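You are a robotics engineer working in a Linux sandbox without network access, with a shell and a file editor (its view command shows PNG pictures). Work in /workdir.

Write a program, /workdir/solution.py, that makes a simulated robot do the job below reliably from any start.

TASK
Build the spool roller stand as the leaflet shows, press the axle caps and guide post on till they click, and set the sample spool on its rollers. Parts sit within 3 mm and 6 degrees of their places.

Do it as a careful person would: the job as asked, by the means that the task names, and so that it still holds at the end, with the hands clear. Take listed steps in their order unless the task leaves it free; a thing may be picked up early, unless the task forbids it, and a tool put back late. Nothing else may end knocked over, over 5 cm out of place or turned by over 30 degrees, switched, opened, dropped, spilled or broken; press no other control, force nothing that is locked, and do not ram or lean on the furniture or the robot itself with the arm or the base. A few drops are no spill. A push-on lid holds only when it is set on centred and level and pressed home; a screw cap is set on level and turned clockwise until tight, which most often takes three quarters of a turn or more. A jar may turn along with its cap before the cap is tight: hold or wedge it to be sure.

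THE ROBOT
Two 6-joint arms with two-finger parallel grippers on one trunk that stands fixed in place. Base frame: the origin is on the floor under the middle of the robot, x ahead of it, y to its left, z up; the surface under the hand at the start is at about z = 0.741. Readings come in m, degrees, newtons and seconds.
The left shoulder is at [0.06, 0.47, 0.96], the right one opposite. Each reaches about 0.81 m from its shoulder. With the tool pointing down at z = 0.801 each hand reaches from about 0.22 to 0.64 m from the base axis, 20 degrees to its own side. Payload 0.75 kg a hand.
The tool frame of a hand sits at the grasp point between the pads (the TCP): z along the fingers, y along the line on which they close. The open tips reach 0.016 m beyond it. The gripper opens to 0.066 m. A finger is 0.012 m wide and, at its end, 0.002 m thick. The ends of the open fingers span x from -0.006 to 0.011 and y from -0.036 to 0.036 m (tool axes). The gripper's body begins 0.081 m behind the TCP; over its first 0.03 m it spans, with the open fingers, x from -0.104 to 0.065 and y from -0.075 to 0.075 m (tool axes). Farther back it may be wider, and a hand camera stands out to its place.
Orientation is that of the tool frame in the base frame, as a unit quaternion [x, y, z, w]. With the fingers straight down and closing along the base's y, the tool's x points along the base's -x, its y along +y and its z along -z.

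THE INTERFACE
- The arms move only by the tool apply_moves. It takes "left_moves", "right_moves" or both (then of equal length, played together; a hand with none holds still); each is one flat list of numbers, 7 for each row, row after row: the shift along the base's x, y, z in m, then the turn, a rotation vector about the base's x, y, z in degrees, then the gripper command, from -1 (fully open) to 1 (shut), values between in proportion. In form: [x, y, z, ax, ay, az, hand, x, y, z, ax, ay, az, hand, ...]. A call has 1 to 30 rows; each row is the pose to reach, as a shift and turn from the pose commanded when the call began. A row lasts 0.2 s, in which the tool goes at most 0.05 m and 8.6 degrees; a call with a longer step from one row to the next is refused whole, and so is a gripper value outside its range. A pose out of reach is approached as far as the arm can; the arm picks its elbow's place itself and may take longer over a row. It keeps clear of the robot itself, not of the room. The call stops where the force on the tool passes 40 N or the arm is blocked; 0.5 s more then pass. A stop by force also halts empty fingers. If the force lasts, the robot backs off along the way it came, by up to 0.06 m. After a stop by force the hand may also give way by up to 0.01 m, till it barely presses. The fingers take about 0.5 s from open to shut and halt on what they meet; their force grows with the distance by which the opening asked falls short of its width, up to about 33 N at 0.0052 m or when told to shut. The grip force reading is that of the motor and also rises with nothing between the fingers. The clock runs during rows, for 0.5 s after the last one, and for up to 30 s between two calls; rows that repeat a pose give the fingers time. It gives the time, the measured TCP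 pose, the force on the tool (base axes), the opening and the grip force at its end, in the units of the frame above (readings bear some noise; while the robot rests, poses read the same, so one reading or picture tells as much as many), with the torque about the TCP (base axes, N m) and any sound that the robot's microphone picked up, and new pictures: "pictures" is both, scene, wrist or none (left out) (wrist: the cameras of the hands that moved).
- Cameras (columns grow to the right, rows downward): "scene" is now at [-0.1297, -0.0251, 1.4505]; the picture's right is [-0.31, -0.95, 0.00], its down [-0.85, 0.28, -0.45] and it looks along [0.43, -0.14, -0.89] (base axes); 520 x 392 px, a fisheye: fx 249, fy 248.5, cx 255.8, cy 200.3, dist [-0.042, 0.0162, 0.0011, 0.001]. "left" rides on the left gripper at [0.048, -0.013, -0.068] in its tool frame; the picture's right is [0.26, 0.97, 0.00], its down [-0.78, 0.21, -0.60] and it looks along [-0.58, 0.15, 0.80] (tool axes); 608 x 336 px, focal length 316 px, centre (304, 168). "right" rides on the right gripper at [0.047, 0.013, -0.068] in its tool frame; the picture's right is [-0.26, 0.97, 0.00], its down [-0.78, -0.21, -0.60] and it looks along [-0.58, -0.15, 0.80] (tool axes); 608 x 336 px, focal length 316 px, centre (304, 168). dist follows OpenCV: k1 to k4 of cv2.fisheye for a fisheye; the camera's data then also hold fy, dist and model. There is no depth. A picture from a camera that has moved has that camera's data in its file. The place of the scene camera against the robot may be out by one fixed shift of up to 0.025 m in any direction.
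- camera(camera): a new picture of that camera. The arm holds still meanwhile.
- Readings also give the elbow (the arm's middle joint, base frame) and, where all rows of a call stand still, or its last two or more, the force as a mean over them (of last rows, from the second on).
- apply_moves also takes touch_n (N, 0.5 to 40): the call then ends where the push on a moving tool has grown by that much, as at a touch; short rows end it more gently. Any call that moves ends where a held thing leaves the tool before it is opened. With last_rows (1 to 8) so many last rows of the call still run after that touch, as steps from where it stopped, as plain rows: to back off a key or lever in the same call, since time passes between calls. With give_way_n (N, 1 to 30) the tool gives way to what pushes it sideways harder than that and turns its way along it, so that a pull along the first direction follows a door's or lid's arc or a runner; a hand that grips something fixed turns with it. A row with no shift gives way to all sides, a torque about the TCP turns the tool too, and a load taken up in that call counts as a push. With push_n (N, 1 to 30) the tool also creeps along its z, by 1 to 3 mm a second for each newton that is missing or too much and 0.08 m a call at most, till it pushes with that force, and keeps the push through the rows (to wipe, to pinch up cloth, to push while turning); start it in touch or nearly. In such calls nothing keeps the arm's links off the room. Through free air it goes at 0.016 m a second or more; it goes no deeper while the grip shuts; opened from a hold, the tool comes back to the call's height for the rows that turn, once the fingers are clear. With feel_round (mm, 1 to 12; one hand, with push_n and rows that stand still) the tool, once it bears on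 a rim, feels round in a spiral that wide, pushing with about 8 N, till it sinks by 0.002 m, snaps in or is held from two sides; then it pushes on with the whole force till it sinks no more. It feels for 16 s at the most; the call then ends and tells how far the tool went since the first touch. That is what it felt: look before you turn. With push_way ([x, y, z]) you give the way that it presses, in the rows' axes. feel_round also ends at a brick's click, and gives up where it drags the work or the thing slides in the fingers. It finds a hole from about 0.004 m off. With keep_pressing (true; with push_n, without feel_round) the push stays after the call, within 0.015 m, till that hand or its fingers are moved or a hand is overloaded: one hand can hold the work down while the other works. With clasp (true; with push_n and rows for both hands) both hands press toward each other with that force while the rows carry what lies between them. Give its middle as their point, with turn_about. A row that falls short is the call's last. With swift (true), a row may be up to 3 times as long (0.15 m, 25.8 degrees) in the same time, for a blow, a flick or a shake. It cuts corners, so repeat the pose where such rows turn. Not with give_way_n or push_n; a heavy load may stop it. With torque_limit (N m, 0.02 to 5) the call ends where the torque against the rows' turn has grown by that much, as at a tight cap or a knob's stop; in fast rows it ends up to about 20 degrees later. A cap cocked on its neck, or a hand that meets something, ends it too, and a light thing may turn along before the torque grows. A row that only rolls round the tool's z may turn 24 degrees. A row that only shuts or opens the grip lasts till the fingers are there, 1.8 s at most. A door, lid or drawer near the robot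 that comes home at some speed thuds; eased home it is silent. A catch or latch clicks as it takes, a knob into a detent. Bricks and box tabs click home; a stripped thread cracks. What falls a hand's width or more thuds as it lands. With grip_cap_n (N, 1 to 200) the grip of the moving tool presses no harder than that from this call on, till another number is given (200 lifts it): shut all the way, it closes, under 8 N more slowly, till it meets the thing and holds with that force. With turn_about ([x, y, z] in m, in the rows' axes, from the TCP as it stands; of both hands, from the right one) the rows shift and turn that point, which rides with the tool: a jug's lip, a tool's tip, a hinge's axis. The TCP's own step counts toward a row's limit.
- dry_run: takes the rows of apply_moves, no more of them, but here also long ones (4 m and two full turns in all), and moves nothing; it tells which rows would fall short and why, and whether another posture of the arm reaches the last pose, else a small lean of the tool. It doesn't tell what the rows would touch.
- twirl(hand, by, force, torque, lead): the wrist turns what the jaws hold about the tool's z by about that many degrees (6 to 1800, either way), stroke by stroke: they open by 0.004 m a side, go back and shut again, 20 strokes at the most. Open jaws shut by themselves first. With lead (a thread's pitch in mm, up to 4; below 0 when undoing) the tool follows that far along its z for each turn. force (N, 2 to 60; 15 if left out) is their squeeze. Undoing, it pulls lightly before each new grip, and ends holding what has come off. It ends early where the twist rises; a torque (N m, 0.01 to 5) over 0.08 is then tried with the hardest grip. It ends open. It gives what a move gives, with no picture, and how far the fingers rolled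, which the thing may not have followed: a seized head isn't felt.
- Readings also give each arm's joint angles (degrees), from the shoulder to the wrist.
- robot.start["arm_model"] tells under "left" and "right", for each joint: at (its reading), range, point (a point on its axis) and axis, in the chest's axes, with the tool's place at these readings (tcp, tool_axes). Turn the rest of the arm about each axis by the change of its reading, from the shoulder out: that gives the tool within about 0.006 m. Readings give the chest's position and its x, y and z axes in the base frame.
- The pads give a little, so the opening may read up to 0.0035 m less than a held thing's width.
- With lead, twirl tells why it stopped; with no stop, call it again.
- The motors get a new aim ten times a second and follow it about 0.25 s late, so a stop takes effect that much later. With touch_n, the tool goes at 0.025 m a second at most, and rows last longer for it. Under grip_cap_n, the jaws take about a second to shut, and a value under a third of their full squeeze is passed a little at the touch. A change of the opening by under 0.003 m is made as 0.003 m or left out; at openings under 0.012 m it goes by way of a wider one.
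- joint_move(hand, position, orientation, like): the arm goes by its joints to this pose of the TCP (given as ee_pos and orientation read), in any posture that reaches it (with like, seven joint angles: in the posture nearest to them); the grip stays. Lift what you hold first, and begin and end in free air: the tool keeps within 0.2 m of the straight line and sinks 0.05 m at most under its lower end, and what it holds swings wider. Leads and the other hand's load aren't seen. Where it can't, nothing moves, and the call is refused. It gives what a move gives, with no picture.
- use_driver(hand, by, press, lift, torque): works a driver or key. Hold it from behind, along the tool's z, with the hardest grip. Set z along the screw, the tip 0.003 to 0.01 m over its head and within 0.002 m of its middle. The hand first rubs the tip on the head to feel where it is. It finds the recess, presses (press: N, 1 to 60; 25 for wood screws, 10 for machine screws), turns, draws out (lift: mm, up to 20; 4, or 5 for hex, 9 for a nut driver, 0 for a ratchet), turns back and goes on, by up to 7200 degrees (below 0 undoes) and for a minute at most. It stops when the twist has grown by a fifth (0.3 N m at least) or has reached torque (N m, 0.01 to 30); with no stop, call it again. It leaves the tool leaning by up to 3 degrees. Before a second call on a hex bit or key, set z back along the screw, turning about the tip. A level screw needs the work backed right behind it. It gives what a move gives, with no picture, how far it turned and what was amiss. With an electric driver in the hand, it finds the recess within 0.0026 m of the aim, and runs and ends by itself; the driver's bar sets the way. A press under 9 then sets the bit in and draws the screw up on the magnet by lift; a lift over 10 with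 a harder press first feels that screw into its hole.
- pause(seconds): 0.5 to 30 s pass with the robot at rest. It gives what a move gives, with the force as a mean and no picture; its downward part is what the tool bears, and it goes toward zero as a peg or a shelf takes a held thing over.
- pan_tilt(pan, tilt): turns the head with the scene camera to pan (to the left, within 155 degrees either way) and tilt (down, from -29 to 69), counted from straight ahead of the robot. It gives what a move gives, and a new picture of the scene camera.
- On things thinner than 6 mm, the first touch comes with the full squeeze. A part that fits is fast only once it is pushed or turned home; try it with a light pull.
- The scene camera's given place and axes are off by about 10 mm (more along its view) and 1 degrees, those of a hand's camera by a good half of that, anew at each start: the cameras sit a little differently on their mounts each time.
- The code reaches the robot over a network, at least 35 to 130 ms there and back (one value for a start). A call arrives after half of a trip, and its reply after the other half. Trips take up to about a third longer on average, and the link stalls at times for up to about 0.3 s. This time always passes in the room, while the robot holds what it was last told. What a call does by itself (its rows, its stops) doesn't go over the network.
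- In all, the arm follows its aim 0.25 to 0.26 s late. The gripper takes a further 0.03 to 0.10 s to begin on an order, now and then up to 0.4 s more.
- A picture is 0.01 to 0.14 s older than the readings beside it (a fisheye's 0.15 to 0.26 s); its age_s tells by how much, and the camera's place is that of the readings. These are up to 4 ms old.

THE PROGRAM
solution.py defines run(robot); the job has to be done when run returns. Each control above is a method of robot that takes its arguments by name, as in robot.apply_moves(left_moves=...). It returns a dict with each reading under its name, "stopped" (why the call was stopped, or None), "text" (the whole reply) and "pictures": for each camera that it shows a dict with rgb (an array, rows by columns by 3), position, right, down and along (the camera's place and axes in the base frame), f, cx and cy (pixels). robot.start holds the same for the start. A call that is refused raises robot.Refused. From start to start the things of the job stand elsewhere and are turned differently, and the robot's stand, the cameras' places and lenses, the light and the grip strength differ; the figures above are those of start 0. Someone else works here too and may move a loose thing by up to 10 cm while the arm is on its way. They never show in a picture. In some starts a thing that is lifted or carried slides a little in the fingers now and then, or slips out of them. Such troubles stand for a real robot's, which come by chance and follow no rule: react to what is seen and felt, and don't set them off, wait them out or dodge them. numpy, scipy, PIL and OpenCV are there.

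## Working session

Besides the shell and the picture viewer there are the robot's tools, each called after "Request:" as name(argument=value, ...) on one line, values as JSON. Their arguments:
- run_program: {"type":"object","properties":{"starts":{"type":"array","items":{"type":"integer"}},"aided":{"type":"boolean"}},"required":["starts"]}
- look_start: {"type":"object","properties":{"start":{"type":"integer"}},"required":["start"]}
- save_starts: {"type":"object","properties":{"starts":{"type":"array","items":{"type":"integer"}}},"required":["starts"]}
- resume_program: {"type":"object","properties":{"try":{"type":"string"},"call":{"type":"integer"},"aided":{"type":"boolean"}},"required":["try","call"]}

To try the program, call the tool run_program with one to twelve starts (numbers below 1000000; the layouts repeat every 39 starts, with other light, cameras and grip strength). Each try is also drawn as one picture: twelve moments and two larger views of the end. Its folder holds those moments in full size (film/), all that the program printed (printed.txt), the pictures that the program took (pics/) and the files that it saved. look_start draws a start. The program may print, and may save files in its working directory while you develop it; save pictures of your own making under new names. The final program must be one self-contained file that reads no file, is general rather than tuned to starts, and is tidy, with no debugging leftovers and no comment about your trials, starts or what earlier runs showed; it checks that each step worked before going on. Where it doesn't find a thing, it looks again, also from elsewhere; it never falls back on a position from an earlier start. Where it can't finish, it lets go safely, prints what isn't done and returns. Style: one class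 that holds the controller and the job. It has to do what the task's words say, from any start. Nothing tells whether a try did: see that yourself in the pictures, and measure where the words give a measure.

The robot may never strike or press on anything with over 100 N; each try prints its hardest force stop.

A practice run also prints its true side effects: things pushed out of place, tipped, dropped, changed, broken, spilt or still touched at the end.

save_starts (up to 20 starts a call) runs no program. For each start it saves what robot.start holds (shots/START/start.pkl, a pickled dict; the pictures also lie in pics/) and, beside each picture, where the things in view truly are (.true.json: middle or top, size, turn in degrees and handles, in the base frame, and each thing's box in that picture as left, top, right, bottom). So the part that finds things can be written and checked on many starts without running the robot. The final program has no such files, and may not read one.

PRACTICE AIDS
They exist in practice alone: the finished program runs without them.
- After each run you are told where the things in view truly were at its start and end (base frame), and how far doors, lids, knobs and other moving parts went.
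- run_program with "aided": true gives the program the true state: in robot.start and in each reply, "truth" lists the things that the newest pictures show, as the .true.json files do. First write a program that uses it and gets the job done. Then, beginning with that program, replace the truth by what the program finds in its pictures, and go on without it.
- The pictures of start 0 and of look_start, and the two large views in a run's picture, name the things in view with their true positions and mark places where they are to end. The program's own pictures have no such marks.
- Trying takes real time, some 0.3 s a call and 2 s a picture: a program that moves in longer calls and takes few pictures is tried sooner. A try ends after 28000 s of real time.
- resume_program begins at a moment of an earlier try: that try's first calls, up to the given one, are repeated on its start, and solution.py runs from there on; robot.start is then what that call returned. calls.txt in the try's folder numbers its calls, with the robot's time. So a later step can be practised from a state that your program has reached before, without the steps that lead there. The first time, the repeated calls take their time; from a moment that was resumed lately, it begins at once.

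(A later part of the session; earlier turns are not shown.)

View /workdir/v/a.png

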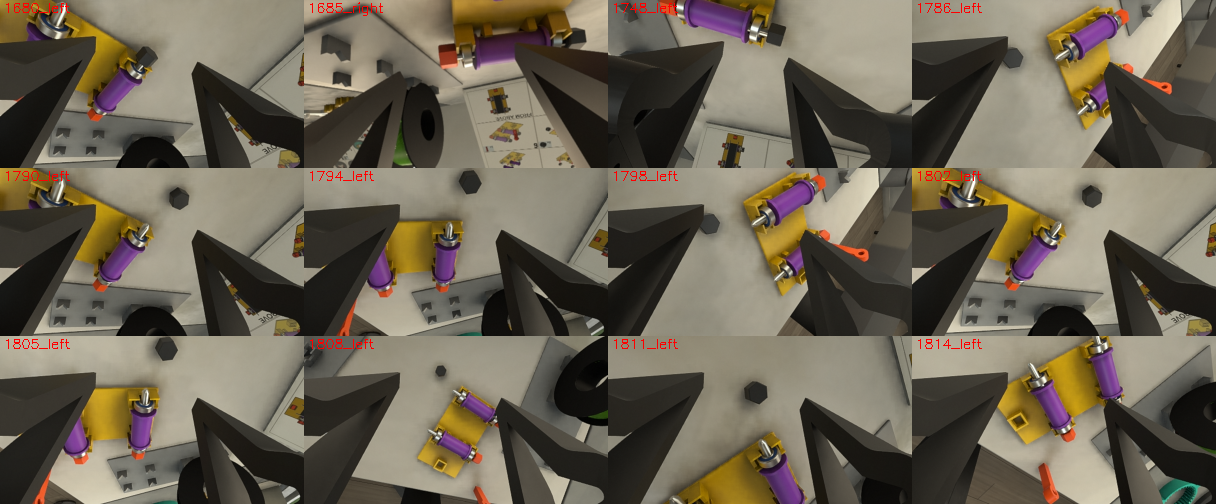

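```bash
cd /workdir && sed -n '1,60p' src/50_vision.py | grep -v '^$' | head -52; cat > /tmp/q.py <<'E'
exec(open('/workdir/solution.py').read()); import glob
tiles=[]
for d in sorted(glob.glob('/workdir/runs/0[4-9]*'))[::-1]:
    try: L=pickle.load(open(d+'/log.pkl','rb'))
    except Exception: continue
    if 0 not in L['states']: continue
    seen=set()
    for f in L['fits']:
        call,side,cam,tool,w=f['views'][0]
        if call in seen or call<L['states'][0][0]-90: continue
        seen.add(call); p=L['calls'][call][2]['pictures'][side]
        for n,T,on,lost in f['things']:
            if n!='axle cap' or lost: continue
            e=apply(inv(T),cam[:3,3]); c=apply(inv(cam),T[:3,3]); u,v=c[:2]/c[2]*p['f']+[304,168]; r=int(.016/c[2]*p['f'])
            if .05<c[2] and norm(e)<.22 and abs(unit(e)[0])>.5 and r<u<608-r and r<v<336-r:
                t=cv2.resize(p['rgb'][int(v)-r:int(v)+r,int(u)-r:int(u)+r,::-1],(90,90),interpolation=cv2.INTER_CUBIC); t=(255*(t/255.)**.5).astype(np.uint8)
                tiles.append(cv2.putText(t,f'{unit(e)[0]:.1f}',(0,10),0,.35,(0,0,255)))
    if len(tiles)>60: break
tiles=tiles[::max(1,len(tiles)//24)][:24]; cv2.imwrite('/workdir/v/a.png',np.vstack([np.hstack(tiles[i:i+12]) for i in range(0,len(tiles)//12*12,12)]))
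E
python3 /tmp/q.py
```

```text
# ---------------------------------------------------------------- seeing
HUES = {'yellow': (30, 64, 0.5), 'orange': (-8, 26, 0.5), 'purple': (255, 315, 0.35),
        'green': (68, 135, 0.4), 'blue': (195, 240, 0.35)}
PALETTE = ['nothing', *HUES, 'black', 'grey', 'steel', 'unseen']
TINTS = {'yellow': (0.5, 0.5, -1.1), 'orange': (1.0, -0.6, -0.5), 'purple': (0.9, -2.1, 1.1),
         'green': (-0.4, 1.1, -0.8), 'blue': (-1.6, 0.0, 1.5), 'black': (-0.15, -0.2, -0.15)}
def make_view(rgb, camera, focal, centre):
    """A pinhole picture, balanced so that the table is white, with the camera's pose."""
    rgb = rgb.astype(np.float32)
    sample = rgb[::4, ::4].reshape(-1, 3)
    greys = sample[np.ptp(sample, axis=1) <= 0.35 * sample.max(1)]
    white = greys[greys.sum(1) >= np.percentile(greys.sum(1), 70)].mean(0) if len(greys) else 255
    rgb /= white + 1
    return Record(rgb=rgb, camera=camera, focal=focal, centre=np.array(centre), hidden=np.zeros(rgb.shape[:2], bool),
                  grain=np.median(np.abs(np.diff(rgb.mean(2)))))
def has_colour(rgb, colour, strictness=1):
    """Which pixels show one of the parts' colours."""
    hue, saturation, value = np.moveaxis(cv2.cvtColor(np.maximum(rgb, 0), cv2.COLOR_RGB2HSV), -1, 0)
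    if colour == 'black':
        return (value < 0.45) & (saturation * value < 0.08)
    low, high, least = HUES[colour]
    return ((hue - low) % 360 < high - low) & (saturation > least * strictness) & (saturation * value > 0.07)
def project(view, points):
    """Pixels and depths of points."""
    local = apply(inv(view.camera), points)
    return local[..., :2] / np.maximum(local[..., 2:], 2 * MM) * view.focal + view.centre, local[..., 2]
def backproject(view, pixel, height):
    """The point at a height that a pixel shows."""
    ray = view.camera[:3, :3] @ np.r_[(np.asarray(pixel) - view.centre) / view.focal, 1]
    return view.camera[:3, 3] + ray * (height - view.camera[2, 3]) / min(ray[2], -0.05)
def render(view, bodies):
    """A picture of (shape, pose) bodies, later ones in front: for each pixel its number in PALETTE."""
    image = np.zeros(view.hidden.shape, np.uint8)
    for shape, T in bodies:
        solids = [(*project(view, apply(T, corners)), paint) for corners, paint in zip(shape.solids, shape.colours)]
        for pixels, depths, paint in sorted(solids, key=lambda solid: -solid[1].mean()):
            if depths.mean() > 0:
                outline = cv2.convexHull(np.round(pixels * 8).astype(np.int32))
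                cv2.fillConvexPoly(image, outline, PALETTE.index(paint), cv2.LINE_8, 3)
    return image
def placed(group, T):
    return [(shape, T @ offset) for shape, offset in group]
def grown(mask, pixels):
    disc = cv2.getStructuringElement(cv2.MORPH_ELLIPSE, (2 * pixels + 1,) * 2)
    return cv2.dilate(mask.astype(np.uint8), disc) > 0Traceback (most recent call last):
  File "/tmp/q.py", line 19, in <module>
    tiles=tiles[::max(1,len(tiles)//24)][:24]; cv2.imwrite('/workdir/v/a.png',np.vstack([np.hstack(tiles[i:i+12]) for i in range(0,len(tiles)//12*12,12)]))
                                                                              ~~~~~~~~~^^^^^^^^^^^^^^^^^^^^^^^^^^^^^^^^^^^^^^^^^^^^^^^^^^^^^^^^^^^^^^^^^^^
    return _nx.concatenate(arrs, 0, dtype=dtype, casting=casting)
           ~~~~~~~~~~~~~~~^^^^^^^^^^^^^^^^^^^^^^^^^^^^^^^^^^^^^^^
ValueError: need at least one array to concatenate
```

```bash
cd /workdir && cat > /tmp/e.py <<'E'
exec(open('/workdir/tools/ed.py').read())
sub('''def placed(group, T):''','''def hollowness(view, T):
    """How unlike its rim the middle of a cap's front looks."""
    rings = np.array([np.insert(polygon(radius), 0, 7, axis=1) for radius in (1, 2, 3, 5.8, 6.6)]) * MM
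    pixels = np.float32(project(view, apply(T, rings))[0])
    shades = np.log(0.01 + cv2.remap(cv2.GaussianBlur(view.rgb.mean(2), (0, 0), 1.5), pixels, None, cv2.INTER_LINEAR))
    return np.abs(shades[:3] - np.median(shades[3:])).mean()


def placed(group, T):''')
sub('''                        thing.lost = False
                        return
''','''                        thing.lost = False
                        return self.find_hole(thing) if thing.kind is CAP else None
''')
sub('''    def empty_seats(''','''    def find_hole(self, cap):
        """Looks at those ends of a cap that do not face the table, and notes the open one as its front."""
        merits = []
        for _ in range(2):
            cap.pose = cap.pose @ at(turn=Z * 180)
            merits.append(0.1)
            if cap.pose[2, 0] > -0.5:
                view = self.view_of(cap.pose[:3, 3], 0.14, cap.pose[:3, 0] + 0.3 * Z, either_way=False)
                self.recheck(cap, [view])
                merits[-1] = hollowness(view, cap.pose)
                print('dbg hole', round(merits[-1], 3), unit(apply(inv(cap.pose), view.camera[:3, 3]))[0].round(2), round(twist(cap.pose)[5] / DEG))
        if merits[0] > merits[1]:
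            cap.pose = cap.pose @ at(turn=Z * 180)

    def empty_seats(''')
fn('view_of','''
    def view_of(self, point, distance, sides=(0 * Z,), obstacles=()):
        """A view of a point by whichever free hand gets the better one, if possible from one of these sides."""
        options = []
        for arm in [arm for arm in self.arms.values() if not arm.load]:
            tools, costs = self.viewpoints(arm, point, distance)
            costs += 0.1 * norm(inverse(arm.side, tools) - arm.q, axis=1)
            costs -= 6 * (unit((tools @ arm.mount)[:, :3, 3] - point) @ unit(np.atleast_2d(sides)).T).max(1)
            options.append((arm, tools, costs))
        for arm, tools, costs in sorted(options, key=lambda option: option[2].min()):
            if not self.other(arm).load:
                self.park(self.other(arm))
            if self.go_first(arm, point, tools, costs, obstacles):
                return self.look(arm)
        raise RuntimeError('no camera gets a view of the place')
''')
sub(", either_way=False)",")")
sub("np.cross(way, sight),","np.cross([way, -way], sight),")
sub('''            if cap.pose[:3, 0] @ behind[:3, 0] < 0:
''','''            if cap.pose[:3, 0] @ behind[:3, 0] < 0:
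                print('dbg hole WRONG')
''')
E
python3 /tmp/e.py && ./build.sh
```

```text
(no output)
```

Request:
run_program(starts=[1,8,6,18], aided=true)

```text
start 1: the program ran to its end; ended at 1825 s after 1330 calls; force stops 0; side effects: rs roller is still touched; picture: runs/094_start1/film.png
truly, at the start (base frame, m): roller stand base middle [0.412, 0.032, 0.761], turned -45.0 degrees; blue bearing middle [0.446, 0.337, 0.769], turned 154.0 degrees; blue bearing middle [0.415, 0.272, 0.769], turned 154.0 degrees; blue bearing middle [0.505, 0.308, 0.769], turned 154.0 degrees; blue bearing middle [0.473, 0.244, 0.769], turned 154.0 degrees; flanged roller middle [0.552, 0.245, 0.771], turned 154.0 degrees; flanged roller middle [0.614, 0.214, 0.771], turned 154.0 degrees; steel axle middle [0.378, -0.191, 0.767], turned -10.0 degrees; steel axle middle [0.43, -0.199, 0.767], turned -10.0 degrees; small sample spool middle [0.537, -0.212, 0.823], turned -9.0 degrees; black axle cap middle [0.344, 0.327, 0.757], turned 60.0 degrees; black axle cap middle [0.345, 0.242, 0.757], turned 88.0 degrees; filament guide post middle [0.288, -0.079, 0.782], turned -101.0 degrees; bearing rack middle [0.525, 0.258, 0.759], turned -116.0 degrees; axle rack middle [0.485, -0.204, 0.758], turned -99.0 degrees
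truly, at the end (base frame, m): roller stand base middle [0.384, -0.017, 0.761], turned -104.0 degrees; blue bearing middle [0.451, 0.003, 0.773], turned 12.0 degrees; blue bearing middle [0.374, 0.023, 0.772], turned -8.0 degrees; blue bearing middle [0.356, -0.046, 0.773], turned -57.0 degrees; flanged roller middle [0.442, -0.032, 0.772], turned 169.0 degrees; flanged roller middle [0.365, -0.011, 0.772], turned -21.0 degrees; steel axle middle [0.442, -0.032, 0.773], turned -14.0 degrees; steel axle middle [0.36, -0.031, 0.773], turned -14.0 degrees; small sample spool middle [0.539, -0.212, 0.823], turned -8.0 degrees; filament guide post middle [0.288, -0.079, 0.782], turned -101.0 degrees; axle rack middle [0.486, -0.204, 0.758], turned -98.0 degrees; bearing rack middle [0.524, 0.259, 0.759], turned -117.0 degrees; ring gear middle [0.408, -0.46, 0.761], turned -94.0 degrees; red bearing middle [0.302, -0.563, 0.752], turned -94.0 degrees; planet gear middle [0.517, -0.363, 0.761], turned -87.0 degrees; planet gear middle [0.537, -0.44, 0.761], turned -94.0 degrees
trouble: 7 the axle slipped out of the fingers
trouble: 7 stopped (right hand): the held thing left the tool; the commanded pose is now the measured one
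trouble: 7 there is no free way for the hand
trouble: 7 there is no free way for the hand
trouble: 7 there is no free way for the hand
trouble: 7 there is no free way for the hand
EXC RuntimeError(RuntimeError('there is no free way for the hand')) ['build:1824', 'persist:1814']
1330 calls 116 pics 1824.9 s; real 2043

start 8: the program ran to its end; ended at 1588 s after 1087 calls; force stops 0; side effects: rs roller is still touched; rs axle is still touched; picture: runs/094_start8/film.png
truly, at the start (base frame, m): roller stand base middle [0.376, -0.079, 0.752], turned 151.0 degrees; blue bearing middle [0.328, 0.188, 0.76], turned 174.0 degrees; blue bearing middle [0.393, 0.181, 0.76], turned 174.0 degrees; blue bearing middle [0.385, 0.11, 0.76], turned 174.0 degrees; flanged roller middle [0.458, 0.138, 0.762], turned 174.0 degrees; flanged roller middle [0.528, 0.131, 0.762], turned 174.0 degrees; steel axle middle [0.367, -0.283, 0.758], turned 2.0 degrees; steel axle middle [0.42, -0.279, 0.758], turned 2.0 degrees; small sample spool middle [0.528, -0.268, 0.814], turned 4.0 degrees; black axle cap middle [0.291, 0.268, 0.749], turned 79.0 degrees; filament guide post middle [0.313, -0.247, 0.773], turned -52.0 degrees; axle rack middle [0.475, -0.272, 0.749], turned -86.0 degrees; planet gear middle [0.503, -0.441, 0.752], turned -76.0 degrees; bearing rack middle [0.428, 0.141, 0.75], turned -96.0 degrees; planet gear middle [0.584, -0.446, 0.752], turned -69.0 degrees; planet gear middle [0.537, -0.513, 0.752], turned -83.0 degrees
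truly, at the end (base frame, m): roller stand base middle [0.319, -0.033, 0.752], turned -111.0 degrees; blue bearing middle [0.388, -0.021, 0.764], turned -8.0 degrees; blue bearing middle [0.363, -0.088, 0.765], turned -30.0 degrees; flanged roller middle [0.376, -0.054, 0.764], turned -21.0 degrees; flanged roller middle [0.3, -0.026, 0.763], turned 159.0 degrees; steel axle middle [0.374, -0.059, 0.764], turned 157.0 degrees; steel axle middle [0.42, -0.278, 0.758], turned 2.0 degrees; small sample spool middle [0.528, -0.268, 0.814], turned 4.0 degrees; filament guide post middle [0.313, -0.247, 0.773], turned -52.0 degrees; bearing rack middle [0.425, 0.142, 0.75], turned -96.0 degrees; axle rack middle [0.475, -0.271, 0.749], turned -86.0 degrees; roller stand leaflet middle [0.727, -0.003, 0.873], turned -87.0 degrees; ring gear middle [0.415, -0.557, 0.752], turned -83.0 degrees; planet gear middle [0.503, -0.441, 0.752], turned -76.0 degrees; planet gear middle [0.537, -0.513, 0.752], turned -83.0 degrees; planet gear middle [0.584, -0.446, 0.752], turned -69.0 degrees
trouble: 6 stopped (right hand): the held thing left the tool; the commanded pose is now the measured one
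trouble: 6 there is no free way for the hand
trouble: 6 there is no free way for the hand
trouble: 6 there is no free way for the hand
trouble: 6 there is no free way for the hand
EXC RuntimeError(RuntimeError('there is no free way for the hand')) ['build:1824', 'persist:1814']
1087 calls 106 pics 1587.8 s; real 1797

start 6: the program ran to its end; ended at 2341 s after 1667 calls; force stops 0; side effects: none; picture: runs/094_start6/film.png
truly, at the start (base frame, m): roller stand base middle [0.426, 0.017, 0.75], turned 69.0 degrees; blue bearing middle [0.457, 0.209, 0.758], turned -160.0 degrees; blue bearing middle [0.482, 0.142, 0.758], turned -160.0 degrees; blue bearing middle [0.518, 0.232, 0.758], turned -160.0 degrees; blue bearing middle [0.543, 0.164, 0.758], turned -160.0 degrees; flanged roller middle [0.596, 0.223, 0.76], turned -160.0 degrees; flanged roller middle [0.662, 0.247, 0.76], turned -160.0 degrees; steel axle middle [0.466, -0.205, 0.756], turned -16.0 degrees; steel axle middle [0.517, -0.218, 0.756], turned -16.0 degrees; small sample spool middle [0.623, -0.242, 0.812], turned -14.0 degrees; black axle cap middle [0.368, 0.296, 0.747], turned 88.0 degrees; black axle cap middle [0.364, 0.213, 0.747], turned 125.0 degrees; filament guide post middle [0.394, -0.127, 0.771], turned -72.0 degrees; axle rack middle [0.571, -0.229, 0.747], turned -104.0 degrees; planet gear middle [0.552, -0.401, 0.75], turned -86.0 degrees; bearing rack middle [0.568, 0.212, 0.748], turned -70.0 degrees
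truly, at the end (base frame, m): roller stand base middle [0.407, 0.043, 0.75], turned -81.0 degrees; blue bearing middle [0.461, 0.087, 0.762], turned 25.0 degrees; blue bearing middle [0.472, 0.017, 0.762], turned 6.0 degrees; blue bearing middle [0.381, 0.076, 0.762], turned 14.0 degrees; blue bearing middle [0.393, 0.004, 0.77], turned -23.0 degrees; flanged roller middle [0.466, 0.052, 0.761], turned -172.0 degrees; flanged roller middle [0.387, 0.04, 0.765], turned -167.0 degrees; steel axle middle [0.466, 0.051, 0.762], turned 9.0 degrees; steel axle middle [0.387, 0.037, 0.766], turned 12.0 degrees; small sample spool middle [0.623, -0.242, 0.812], turned -14.0 degrees; black axle cap middle [0.367, 0.108, 0.747], turned -17.0 degrees; black axle cap middle [0.458, 0.103, 0.762], turned -160.0 degrees; filament guide post middle [0.43, -0.181, 0.772], turned -120.0 degrees; bearing rack middle [0.565, 0.216, 0.748], turned -70.0 degrees; ring gear middle [0.445, -0.501, 0.75], turned -93.0 degrees; red bearing middle [0.341, -0.606, 0.741], turned -93.0 degrees
trouble: 9 the base does not show where it should be
trouble: 9 the base does not show where it should be
trouble: 9 the base does not show where it should be
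trouble: 9 the axle cap cannot be gripped
trouble: 9 the axle cap cannot be gripped
EXC RuntimeError(RuntimeError('the axle cap cannot be gripped')) ['build:1824', 'persist:1814']
1667 calls 146 pics 2341.3 s; real 2871

start 18: the program ran to its end; ended at 404 s after 173 calls; force stops 0; side effects: none; picture: runs/094_start18/film.png
truly, at the start (base frame, m): roller stand base middle [0.524, -0.111, 0.755], turned -24.0 degrees; blue bearing middle [0.45, 0.15, 0.763], turned 176.0 degrees; blue bearing middle [0.445, 0.078, 0.763], turned 176.0 degrees; blue bearing middle [0.515, 0.145, 0.763], turned 176.0 degrees; blue bearing middle [0.51, 0.073, 0.763], turned 176.0 degrees; flanged roller middle [0.582, 0.105, 0.765], turned 176.0 degrees; flanged roller middle [0.652, 0.1, 0.765], turned 176.0 degrees; steel axle middle [0.417, -0.351, 0.761], turned -10.0 degrees; steel axle middle [0.47, -0.359, 0.761], turned -10.0 degrees; small sample spool middle [0.577, -0.372, 0.817], turned -9.0 degrees; black axle cap middle [0.385, 0.18, 0.751], turned 88.0 degrees; black axle cap middle [0.38, 0.112, 0.751], turned 69.0 degrees; filament guide post middle [0.388, -0.216, 0.776], turned -89.0 degrees; bearing rack middle [0.552, 0.107, 0.753], turned -94.0 degrees; axle rack middle [0.524, -0.364, 0.752], turned -99.0 degrees
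truly, at the end (base frame, m): roller stand base middle [0.524, -0.111, 0.755], turned -24.0 degrees; blue bearing middle [0.45, 0.15, 0.763], turned 176.0 degrees; blue bearing middle [0.445, 0.078, 0.763], turned 176.0 degrees; blue bearing middle [0.515, 0.145, 0.763], turned 176.0 degrees; blue bearing middle [0.51, 0.073, 0.763], turned 176.0 degrees; flanged roller middle [0.582, 0.105, 0.765], turned 176.0 degrees; flanged roller middle [0.652, 0.1, 0.765], turned 176.0 degrees; steel axle middle [0.417, -0.351, 0.761], turned -10.0 degrees; steel axle middle [0.47, -0.359, 0.761], turned -10.0 degrees; small sample spool middle [0.577, -0.372, 0.817], turned -9.0 degrees; black axle cap middle [0.385, 0.18, 0.751], turned 88.0 degrees; black axle cap middle [0.38, 0.112, 0.751], turned 69.0 degrees; filament guide post middle [0.388, -0.216, 0.776], turned -89.0 degrees; axle rack middle [0.524, -0.364, 0.752], turned -99.0 degrees; ring gear middle [0.44, -0.623, 0.755], turned -94.0 degrees; bearing rack middle [0.552, 0.107, 0.753], turned -94.0 degrees
EXC RuntimeError('the views of the base do not agree') ['build:1822', 'prepare:1817', 'survey:1230', 'calibrate_arms:1211']
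173 calls 46 pics 404.2 s; real 252
```

```bash
cd /workdir && wc -l src/*.py && cat src/10_head.py src/40_parts.py src/70_control.py
```

```text
   73 src/10_head.py
  108 src/20_arm.py
   91 src/30_solids.py
  194 src/40_parts.py
  247 src/50_vision.py
  120 src/60_plan.py
  167 src/70_control.py
  248 src/72_look.py
  420 src/74_handle.py
  162 src/76_job.py
 1830 total
"""Builds the spool roller stand with two arms.

The hand cameras fit solid models of the parts to their pictures, so every grasp and every
insertion is aimed by what the hand sees, not by what its motors read. Lengths are in metres and
angles in radians; the solid models are written in millimetres.
"""
from functools import cache, partial
from itertools import product, tee
from types import SimpleNamespace as Record

import cv2
import numpy as np
from numpy.linalg import inv, norm
from scipy.linalg import block_diag
from scipy.spatial.transform import Rotation

MM = 0.001
DEG = np.pi / 180
X, Y, Z = np.eye(3)
HANDS = ('left', 'right')


# ---------------------------------------------------------------- poses

def pose(shift=(0, 0, 0), turn=(0, 0, 0)):
    """The 4 x 4 matrix of a rotation vector followed by a shift."""
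    T = np.eye(4)
    T[:3, :3] = cv2.Rodrigues(np.array(turn, float))[0]
    T[:3, 3] = shift
    return T


def nudge(step):
    """The pose of six numbers: a shift and a rotation vector."""
    return pose(step[:3], step[3:])


def twist(T):
    """The shift and rotation vector of a pose."""
    return np.r_[T[:3, 3], Rotation.from_matrix(T[:3, :3]).as_rotvec()]


def apply(T, points):
    return np.asarray(points) @ T[:3, :3].T + T[:3, 3]


def gap(A, B):
    """Shift and turn that lead from pose A to pose B, in the axes that both are given in."""
    return np.r_[B[:3, 3] - A[:3, 3], twist(B @ inv(A))[3:]]


def moved(T, step):
    """Pose T shifted, and turned about its own origin, in the axes that it is given in."""
    result = pose(turn=step[3:]) @ T
    result[:3, 3] = T[:3, 3] + step[:3]
    return result


def frame(origin, z, y):
    """The pose with this z axis whose y axis lies nearest to the given one."""
    x = unit(np.cross(y, z))
    return np.vstack([np.c_[x, np.cross(unit(z), x), unit(z), origin], [0, 0, 0, 1]])


def turns(axis, count):
    """So many evenly spaced turns about an axis."""
    return np.array([pose(turn=axis * 2 * np.pi * k / count) for k in range(count)])


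def unit(v):
    return v / (norm(v, axis=-1, keepdims=True) + 1e-12)


# ---------------------------------------------------------------- the hand and the kit

FINGERTIPS = np.array([3.7, 0, 16]) * MM


def finger_solids(opening):
    tip = prism(2, -36, 16, rectangle(-19.97, 19.07, 5.14, 24.61), rectangle(-1.26, 8.73, 0, 1.56))
    root = prism(1, 5.1, 27, [(19, -36), (30, -51), (33, -60), (30, -70), (-31, -70), (-20, -36)])
    return [[(solid + Y * opening / 2) * [1, side, 1] for side in (1, -1)] for solid in (tip, root)]


@cache
def finger_shape(opening):
    """The fingers as the hand's camera sees them, at an opening in millimetres."""
    tips, roots = finger_solids(opening)
    return make_shape(1.5, black=tips, unseen=roots)


@cache
def hand_shapes(opening):
    """The fingers and, with room to spare, the camera, rail, bracket and wrist."""
    body = [box(30, 67, -27, 27, -110, -63), box(-35, 35, -81, 81, -135, -66), box(-108, 0, -30, 30, -130, -77),
            prism(2, -240, -110, polygon(48, 8))]
    return [make_shape(3, black=sum(finger_solids(opening), [])), make_shape(8, black=body)]


def vee(thickness, length, height, mouth, bottom):
    """A V block across x; the first, second and fourth measures are halves."""
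    return [prism(0, -thickness, thickness, [(0, 3), (s * length, 3), (s * length, height), (s * mouth, height),
                                             (0, bottom)]) for s in (1, -1)]


def pocket():
    """A V block between two notched and chamfered walls."""
    wall = np.array([(3.92, 3), (6.83, 3), (6.83, 25), (5.25, 25), (3.92, 21.16)])
    return (vee(3.92, 16.16, 21.66, 13.25, 8) + [box(s * 3.92, s * 6.83, -5.57, 5.57, 3, 17.67) for s in (1, -1)]
            + [prism(1, e * 5.57, e * 16.16, wall * [s, 1]) for e, s in product((1, -1), repeat=2)])


def socket():
    wall = np.array([(6.25, 3), (9.43, 3), (9.43, 17.69), (7.33, 17.69), (6.25, 16.19)])
    return [prism(axis, -9.43, 9.43, wall * [s, 1]) - Y * 67.05 for axis, s in product((0, 1), (1, -1))]


def pairs(solids, x, ys, z=0):
    """Copies of solids on both sides of the middle, in rows."""
    return [solid + [s * x, y, z] for solid, s, y in product(solids, (1, -1), ys)]


def at(x=0, y=0, z=0, turn=(0, 0, 0)):
    """A pose in millimetres and degrees."""
    return pose(np.array([x, y, z]) * MM, np.radians(turn))


def pinches(point, closing, width, leans, beyond=0, cost=0, spare=9, ways=(1, -1)):
    """Grips from above that close on a point, lean about the closing line and reach beyond the point."""
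    grips = []
    for lean, way in product(leans, ways):
        along = apply(pose(turn=closing * lean * DEG), -Z)
        tool = frame((point + along * beyond) * MM, along, way * closing) @ pose(-FINGERTIPS)
        grips.append(Record(tool=tool, width=width * MM, opening=round(width + spare), cost=cost))
    return grips


def vice(hook, butt, lean, way, out):
    """The tool pose with one fingertip at a hook and the other so far out from a part's end when that is home."""
    outer = butt + X * np.sign(butt[0]) * out
    closing = unit(outer - hook)
    along = apply(pose(turn=closing * lean * DEG), closing * closing[2] - Z)
    return frame((outer + hook) / 2, along, way * closing) @ pose(-FINGERTIPS)


def vices(hook, butt, lean, out, cost=0):
    """The grips that squeeze a part, which stands so far out, toward something on the stand."""
    shut, ends = norm(np.subtract(butt, hook)), np.array([hook, butt]) * MM
    return [Record(tool=vice(*ends, lean, way, out * MM), at=partial(vice, *ends, lean, way), shut=shut * MM,
                   opening=min(66, round(shut + out + 7)), cost=cost) for way in (1, -1)]


def head_vices(y):
    """The vices between the V block under a roller and the axle's head."""
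    return [grip for side in (1, -1)
            for grip in vices((14, y + 12.6 * side, 9.5), (58, y + 2 * side, 12), -40 * side, 16)]


def flange_vices(y, x, radius):
    """The vices between a roller's far flange and a point beyond it, so far from the axle."""
    return [grip for lean in range(-30, 31, 10) for grip in vices(
        *apply(pose((0, y, 23), X * lean * DEG), [(-26, 0, 12.5), (x, 0, radius)]), -lean, 2, (lean / 25) ** 2)]


def pocket_holds(y):
    """The grips on a far pocket that leave the most room for the other hand."""
    return [grip for lean in (36, 42, 48, 54)
            for grip in pinches((-34, y, 20), Y, 32, [-lean], cost=(54 - lean) / 12, spare=8)]


def make_kind(name, colour, shape, rests, grips=(), alike=turns(X, 1), freedom=None, weight=0.2, holds=()):
    """A kind of thing: how it looks, rests on a table and is gripped, which turns leave it alike or are free."""
    return Record(name=name, colour=colour, shape=shape, rests=rests, grips=grips, alike=alike,
                  freedom=alike if freedom is None else freedom, weight=weight, holds=holds)


ROUND = turns(X, 48)
BEARING = make_kind(
    'bearing', 'blue', make_shape(1, steel=[cylinder(10.9, -3.4, 3.4)],
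                                  blue=[cylinder(9.4, s * 3.3, s * 3.5) for s in (1, -1)]),
    rests=[at(z=3.5, turn=Y * 90), at(z=11)], alike=ROUND,
    grips=[grip for beyond, cost in ((-5, 0), (-6, 0.3), (-7, 1))
           for grip in pinches((0, 0, 0), X, 7, [0], beyond, cost, ways=[1])])
ROLLER = make_kind(
    'roller', 'purple', make_shape(1.5, purple=[cylinder(11.86, -25.15, 25.15), cylinder(14.72, 25.15, 27.77),
                                                cylinder(14.72, -27.77, -25.15)]),
    rests=[at(z=15), at(z=28, turn=Y * 90)], alike=ROUND,
    grips=pinches((0, 0, 0), Y, 24, range(-50, 51, 10), 5, ways=[1]))
for two_ended in BEARING, ROLLER:
    two_ended.alike = two_ended.freedom = np.vstack([ROUND, ROUND @ at(turn=Z * 180)])
AXLE = make_kind(
    'axle', 'orange', make_shape(1.5, orange=[cylinder(9.7, 42, 56, corners=6)],
                                 steel=[cylinder(3.7, -52, 42, corners=16), cylinder(1.6, -55.5, -52, 3.7, 16)]),
    rests=[at(z=6.5, turn=Y * -2.8)], alike=turns(X, 6), freedom=ROUND, weight=0.4,
    grips=[grip for lean in range(-30, 30, 10)
           for grip in pinches((49, 0, 0), X, 14, [lean], -4.7, cost=0.9 - 0.03 * abs(lean), spare=7)])
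CAP = make_kind(
    'axle cap', 'black', make_shape(1, black=[cylinder(9.85, -6.16, 6.16, corners=6)]
                                    + [cylinder(9.85, s * 6.16, s * 6.95, 8.9, 6) for s in (1, -1)]),
    rests=[at(z=8.5), at(z=7, turn=Y * 90), at(z=7, turn=Y * -90)], alike=turns(X, 6), freedom=ROUND,
    grips=pinches((-1.5, 0, 0), Y, 19.5, range(-45, 46, 10), 3))
POST = make_kind(
    'guide post', 'orange', make_shape(1, orange=[box(-6, 6, -6, 6, -32.6, 23.4),
                                                  prism(1, -6.01, 6.01, polygon(9.9)) + Z * 23.4]),
    rests=[at(z=33.5), at(z=6, turn=X * 90), at(z=8.3, turn=Y * 86)], alike=turns(Z, 2),
    grips=pinches((0, 0, 8), Y, 12, range(-50, 51, 10), spare=14))
SPOOL = make_kind(
    'spool', 'green', make_shape(4, black=[cylinder(70, s * 20.2, s * 22.5, corners=48) for s in (1, -1)],
                                 green=[cylinder(57, -20.2, 20.2, corners=48)]),
    rests=[at(z=70)], alike=ROUND, weight=2.5, grips=pinches((0, 0, 0), X, 45, [0], -38, spare=20))
BASE = make_kind(
    'base', 'yellow', make_shape(2, yellow=[box(-42.6, 42.6, -79.6, 79.6, 2.26, 4.68)] + socket() + pairs(
        pocket(), 35.95, (-20, 60)) + pairs(vee(3.06, 13.96, 16.73, 10.92, 5.6), 17.05, (-20, 60))),
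    rests=[at()], weight=0.8,
    grips=[grip for point, closing, width, cost in (
        ((0, -67, 11), X, 19, 0.6), ((0, -67, 11), Y, 19, 0.3), ((36, -20, 12), X, 14, 0), ((-36, -20, 12), X, 14, 0),
        ((36, -20, 13), Y, 32, 0), ((-36, -20, 13), Y, 32, 0), ((36, 60, 12), X, 14, 0.5), ((-36, 60, 12), X, 14, 0.5),
        ((36, 60, 13), Y, 32, 0.3), ((-36, 60, 13), Y, 32, 0.3))
        for grip in pinches(point, closing, width, range(-48, 49, 12), cost=cost, spare=8)])
BEARING_RACK = make_kind(
    'bearing rack', 'purple', make_shape(2.5, grey=[box(-75.3, 75.3, -130.2, 130.2, 1, 3)] + pairs(
        pocket(), 36, (-105, -40), -4) + pairs(vee(3.06, 13.96, 16.73, 10.92, 5.6), 17.05, (30, 100), -1.1)),
    rests=[at()], holds=[(BEARING, at(x, y, 20)) for y in (-105, -40) for x in (36, -36)]
    + [(ROLLER, at(0, y, 22)) for y in (30, 100)])
AXLE_RACK = make_kind(
    'axle rack', 'green', make_shape(2.5, grey=[box(-75.5, 75.5, -125.2, 125.2, 1, 3)]
                                     + pairs(vee(3, 9, 19.1, 6, 12.8), 30, (-108, -55))),
    rests=[at()], holds=[(AXLE, at(3, y, 18)) for y in (-108, -55)] + [(SPOOL, at(0, 53.3, 74))])
TRUNK = make_shape(20, unseen=[box(-100, 178, -600, 600, 800, 870)])
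FOOTPRINT = make_shape(10, unseen=[box(-50, 50, -87, 87, -9, 40)])
WORK_ROOM = make_shape(10, unseen=[box(-68, 68, -96, 96, -9, 80), box(-150, -43, -85, 125, 25, 80),
                                   box(43, 180, -55, 95, 25, 80), *(box(43, 170, y - 20, y + 20, 9, 80) for y in (-20, 60))])
LEAFLET = make_shape(20, unseen=[prism(0, -450, 450, [(0, 0), (250, 0), (250, 280), (180, 280)])])


def make_step(kind, seat, way, depth, nose=0 * X, short=0, presses=(), holds=(), ratchets=()):
    """A step of the leaflet: a part's seat on the base, the way out of it and how far out the part is free.

    The part goes in nose first, while the other hand steadies the base by one of the holds, and is let
    go so far short of its seat. One of the presses then drives it home, helped by one of the ratchets.
    """
    return Record(kind=kind, seat=seat, way=way, depth=depth * MM, nose=nose * MM, short=short * MM,
                  presses=presses, holds=holds, ratchets=ratchets)


def withdrawn(step, out, dip=3):
    """The motion that takes a part so far out of its seat.

    An axle goes in with its nose dipped, or it would drive the near bearing up out of its pocket.
    """
    pivot = pose(step.seat[:3, 3]) @ at(35)
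    dip *= min(out / (90 * MM), 1) ** 2 * (step.kind is AXLE)
    return pivot @ at(turn=-Y * dip) @ inv(pivot) @ pose(step.way * out)


ROWS = 60, -20
STEPS = [
    *(make_step(BEARING, at(x, y, 24), Z, 13) for y in ROWS for x in (36, -36)),
    *(make_step(ROLLER, at(0, y, 23), Z, 18) for y in ROWS),
    *(make_step(AXLE, at(1, y, 23.5), X, 95, -52 * X, 18, head_vices(y), pocket_holds(y),
                flange_vices(y, -38.5, 8)) for y in ROWS),
    *(make_step(CAP, at(-51.5, y, 24), -X, 11, 4 * X, 1, flange_vices(y, -58, 4)) for y in ROWS),
    make_step(POST, at(0, -67, 38.5), Z, 13, -33 * Z, 1, pinches((0, -67, 76), Y, 0, range(-20, 21, 10), spare=0)),
    make_step(SPOOL, at(0, 20, 96), Z, 10)]
AXLES_DONE = 8


# ---------------------------------------------------------------- the controller and the job

OPEN = 66
PARKED = {side: at(330, y, 1040, Y * 180) for side, y in zip(HANDS, (420, -420))}
ON_TABLE = certainty((20, 20, 0.3, 0.15, 0.15, 10))
ANYHOW = certainty((30, 30, 30, 5, 5, 10))
IN_PLACE = certainty((3, 3, 0.4, 0.2, 0.2, 3))
SLID = certainty((1, 1, 0.01, 0.01, 0.01, 1))
BETWEEN_HANDS = certainty((0.4, 0.4, 0.3, 0.2, 0.2, 0.2))


class Builder:
    """Moves the arms, keeps track of the things on the table and works through the leaflet."""

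    def __init__(self, robot):
        self.robot, self.table, self.things, self.fence, self.snaps = robot, 0.741, [], [(TRUNK, np.eye(4))], 0
        self.base, self.parts, self.outline, self.done = None, [], None, 0
        self.arms = {}
        for side in HANDS:
            picture = robot.start['pictures'][side]
            camera = frame(picture['position'], np.array(picture['along']), picture['down'])
            self.arms[side] = Record(
                side=side, mount=inv(forward(side, read_joints(side, robot.start))) @ camera, pose=np.eye(4),
                offset=np.zeros(6), sureness=np.diag(np.radians([1, 0.4, 0.6, 2, 1.5, 3]) ** -2),
                bias=np.zeros(6), drag=np.zeros(6), lessons=0, push=np.zeros(6), opening=OPEN,
                load=None, engaged=False)
        self.read(robot.start)

    # ------------------------------------------------------------ moving

    def other(self, arm):
        return self.arms[HANDS[arm.side == 'left']]

    def read(self, reply):
        self.reply = reply
        self.snaps += 'snap' in reply['text'] or 'click' in reply['text']
        for side, arm in self.arms.items():
            before, arm.q = arm.pose, read_joints(side, reply) + arm.offset
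            arm.pose, arm.width = forward(side, arm.q), reply[side + '_grip_width']
            if arm.load:
                self.shift(arm.load, arm.pose @ inv(before) @ arm.load.pose)

    def command(self, arm, q, way):
        """The motor angles that bring the soft joints to q against weight, friction and the wanted push."""
        push = arm.push + wrench(Z * (arm.load.kind.weight if arm.load else 0))
        return q - arm.offset + lead(arm.side, q, push) + arm.bias + way * (friction(arm.side, q) + arm.drag)

    def aim_at(self, arm, aim):
        """Sends the motors to these angles outright, which is more exact than by rows."""
        T = forward(arm.side, aim)
        self.read(self.robot.joint_move(hand=arm.side, position=T[:3, 3].tolist(),
                                        orientation=Rotation.from_matrix(T[:3, :3]).as_quat().tolist(),
                                        like=self.reply[arm.side + '_joint angles']))
        arm.aim = aim

    def anchor(self, arm):
        """Tells an arm to stay where it is, so that later rows start from a known command."""
        arm.push = np.zeros(6)
        self.aim_at(arm, self.command(arm, arm.q, 0))

    def heed_stop(self, arm):
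        stopped = self.reply['stopped']
        if stopped:
            self.anchor(arm)
            self.anchor(self.other(arm))
            raise RuntimeError(stopped)

    def send(self, arm, path):
        """Plays motor angles, a row each."""
        for first in range(0, len(path), 30):
            aims = path[first:first + 30]
            steps = np.array([gap(forward(arm.side, arm.aim), forward(arm.side, aim)) for aim in aims])
            rows = np.c_[steps[:, :3], steps[:, 3:] / DEG, np.full(len(aims), 1 - 2 * arm.opening / OPEN)]
            self.read(self.robot.apply_moves(**{arm.side + '_moves': rows.ravel().tolist()}))
            arm.aim = aims[-1]
            self.heed_stop(arm)

    def hop(self, arm, aim):
        """Makes a short move."""
        try:
            self.aim_at(arm, aim)
            self.heed_stop(arm)
        except self.robot.Refused:
            self.send(arm, np.linspace(arm.aim, aim, 4 + int(row_count(arm.side, arm.aim, aim)))[1:])

    def drive(self, arm, q, free=True):
        """Moves an arm straight to joint angles. In free air, what it misses by teaches its bias and drag."""
        way = np.sign(q - arm.q) * (abs(q - arm.q) > 0.03 * DEG)
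        first, last = self.command(arm, arm.q, way), self.command(arm, q, way)
        rows = row_count(arm.side, first, last)
        if rows > 0.1 and abs(first - arm.aim).max() > 0.5 * DEG:
            self.hop(arm, first)
        if rows < 0.5:
            self.hop(arm, last)
        else:
            shares = (1 - np.cos(np.linspace(0, np.pi, 3 + int(1.6 * rows)))) / 2
            self.send(arm, first + np.outer(shares[1:], last - first))
            arm.lessons = 0
        if free:
            arm.lessons += 1
            miss = np.clip(q - arm.q, -0.5 * DEG, 0.5 * DEG) / (min(arm.lessons + 3, 9) if rows < 0.5 else 9)
            arm.bias += miss * abs(way)
            arm.drag += 0.6 * miss * way

    def joints_for(self, arm, T, focus):
        """Joint angles for a tool pose. A slight change is made without the elbow, and is exact at the focus."""
        q = inverse(arm.side, T)
        if abs(q[2] - arm.q[2]) < 0.8 * DEG:
            rows = jacobian(arm.side, q, focus) * np.repeat([1, 0.03], 3)[:, None]
            q += (arm.q[2] - q[2]) * np.insert(-np.linalg.pinv(np.delete(rows, 2, 1)) @ rows[:, 2], 2, 1)
        return q

    def glide(self, arm, T, stride=15 * MM, within=np.inf, focus=None, free=True):
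        """Moves the tool along a line in strides, then corrects till the focus is within so much of its place."""
        focus = apply(T, FINGERTIPS) if focus is None else focus
        start, step = arm.pose, gap(arm.pose, T)
        for share in np.linspace(0, 1, 2 + int(norm(step[:3]) / stride))[1:]:
            U = moved(start, step * share)
            self.drive(arm, self.joints_for(arm, U, focus), free)
        for attempt in range(12):
            if norm(apply(arm.pose @ inv(T), focus) - focus) < within * (1 + attempt / 10):
                break
            self.drive(arm, self.joints_for(arm, T, focus), free)

    def route(self, arm, goal):
        """Joint angles along the lowest way to a tool pose that touches nothing, or None."""
        loads = placed(self.group(arm.load), inv(arm.pose) @ arm.load.pose) if arm.load else []
        obstacles = self.bodies(arm.load) + self.fence + self.hand(self.other(arm))
        ends = np.array([apply(T, FINGERTIPS) for T in (arm.pose, goal)])
        for height in 0, 0.08, 0.11, 0.15, 0.2, 0.26, 0.32:
            knots = [arm.q, inverse(arm.side, goal)]
            for T in arm.pose, goal:
                rise = self.table + height - T[2, 3]
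                if rise > 0:
                    above = pose(rise * (Z + 0.25 * unit(SHOULDER[arm.side] - T[:3, 3]) * [1, 1, 0])) @ T
                    knots.insert(-1, np.clip(inverse(arm.side, above), JOINT_LOW, JOINT_HIGH))
            tools = (forward(arm.side, q) for a, b in zip(knots, knots[1:])
                     for q in np.linspace(a, b, 2 + int(2 * row_count(arm.side, a, b)))[1:])
            if all(is_clear(arm.side, T, round(arm.width / MM), obstacles, self.table,
                            min(15 * MM, 0.2 * norm(ends - apply(T, FINGERTIPS), axis=1).min()), loads) for T in tools):
                return knots[1:]
        return None

    def travel(self, arm, goal):
        knots = self.route(arm, goal)
        if knots is None:
            self.glide(arm, pose(LIFT) @ arm.pose)
            knots = self.route(arm, goal)
        if knots is None:
            raise RuntimeError('there is no free way for the hand')
        for q in knots:
            self.drive(arm, q)

    def park(self, arm):
        """Takes an arm out of the way, after the other one if that one hems it in."""
        other = self.other(arm)
        if norm(gap(arm.pose, PARKED[arm.side])) > 0.05:
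            if not other.engaged and not self.route(arm, PARKED[arm.side]):
                self.travel(other, PARKED[other.side])
            self.travel(arm, PARKED[arm.side])

    def set_fingers(self, arm, opening):
        """Opens the fingers to so many millimetres; 0 grips."""
        if opening != arm.opening:
            arm.opening = opening
            self.send(arm, [arm.aim] * 3)
```

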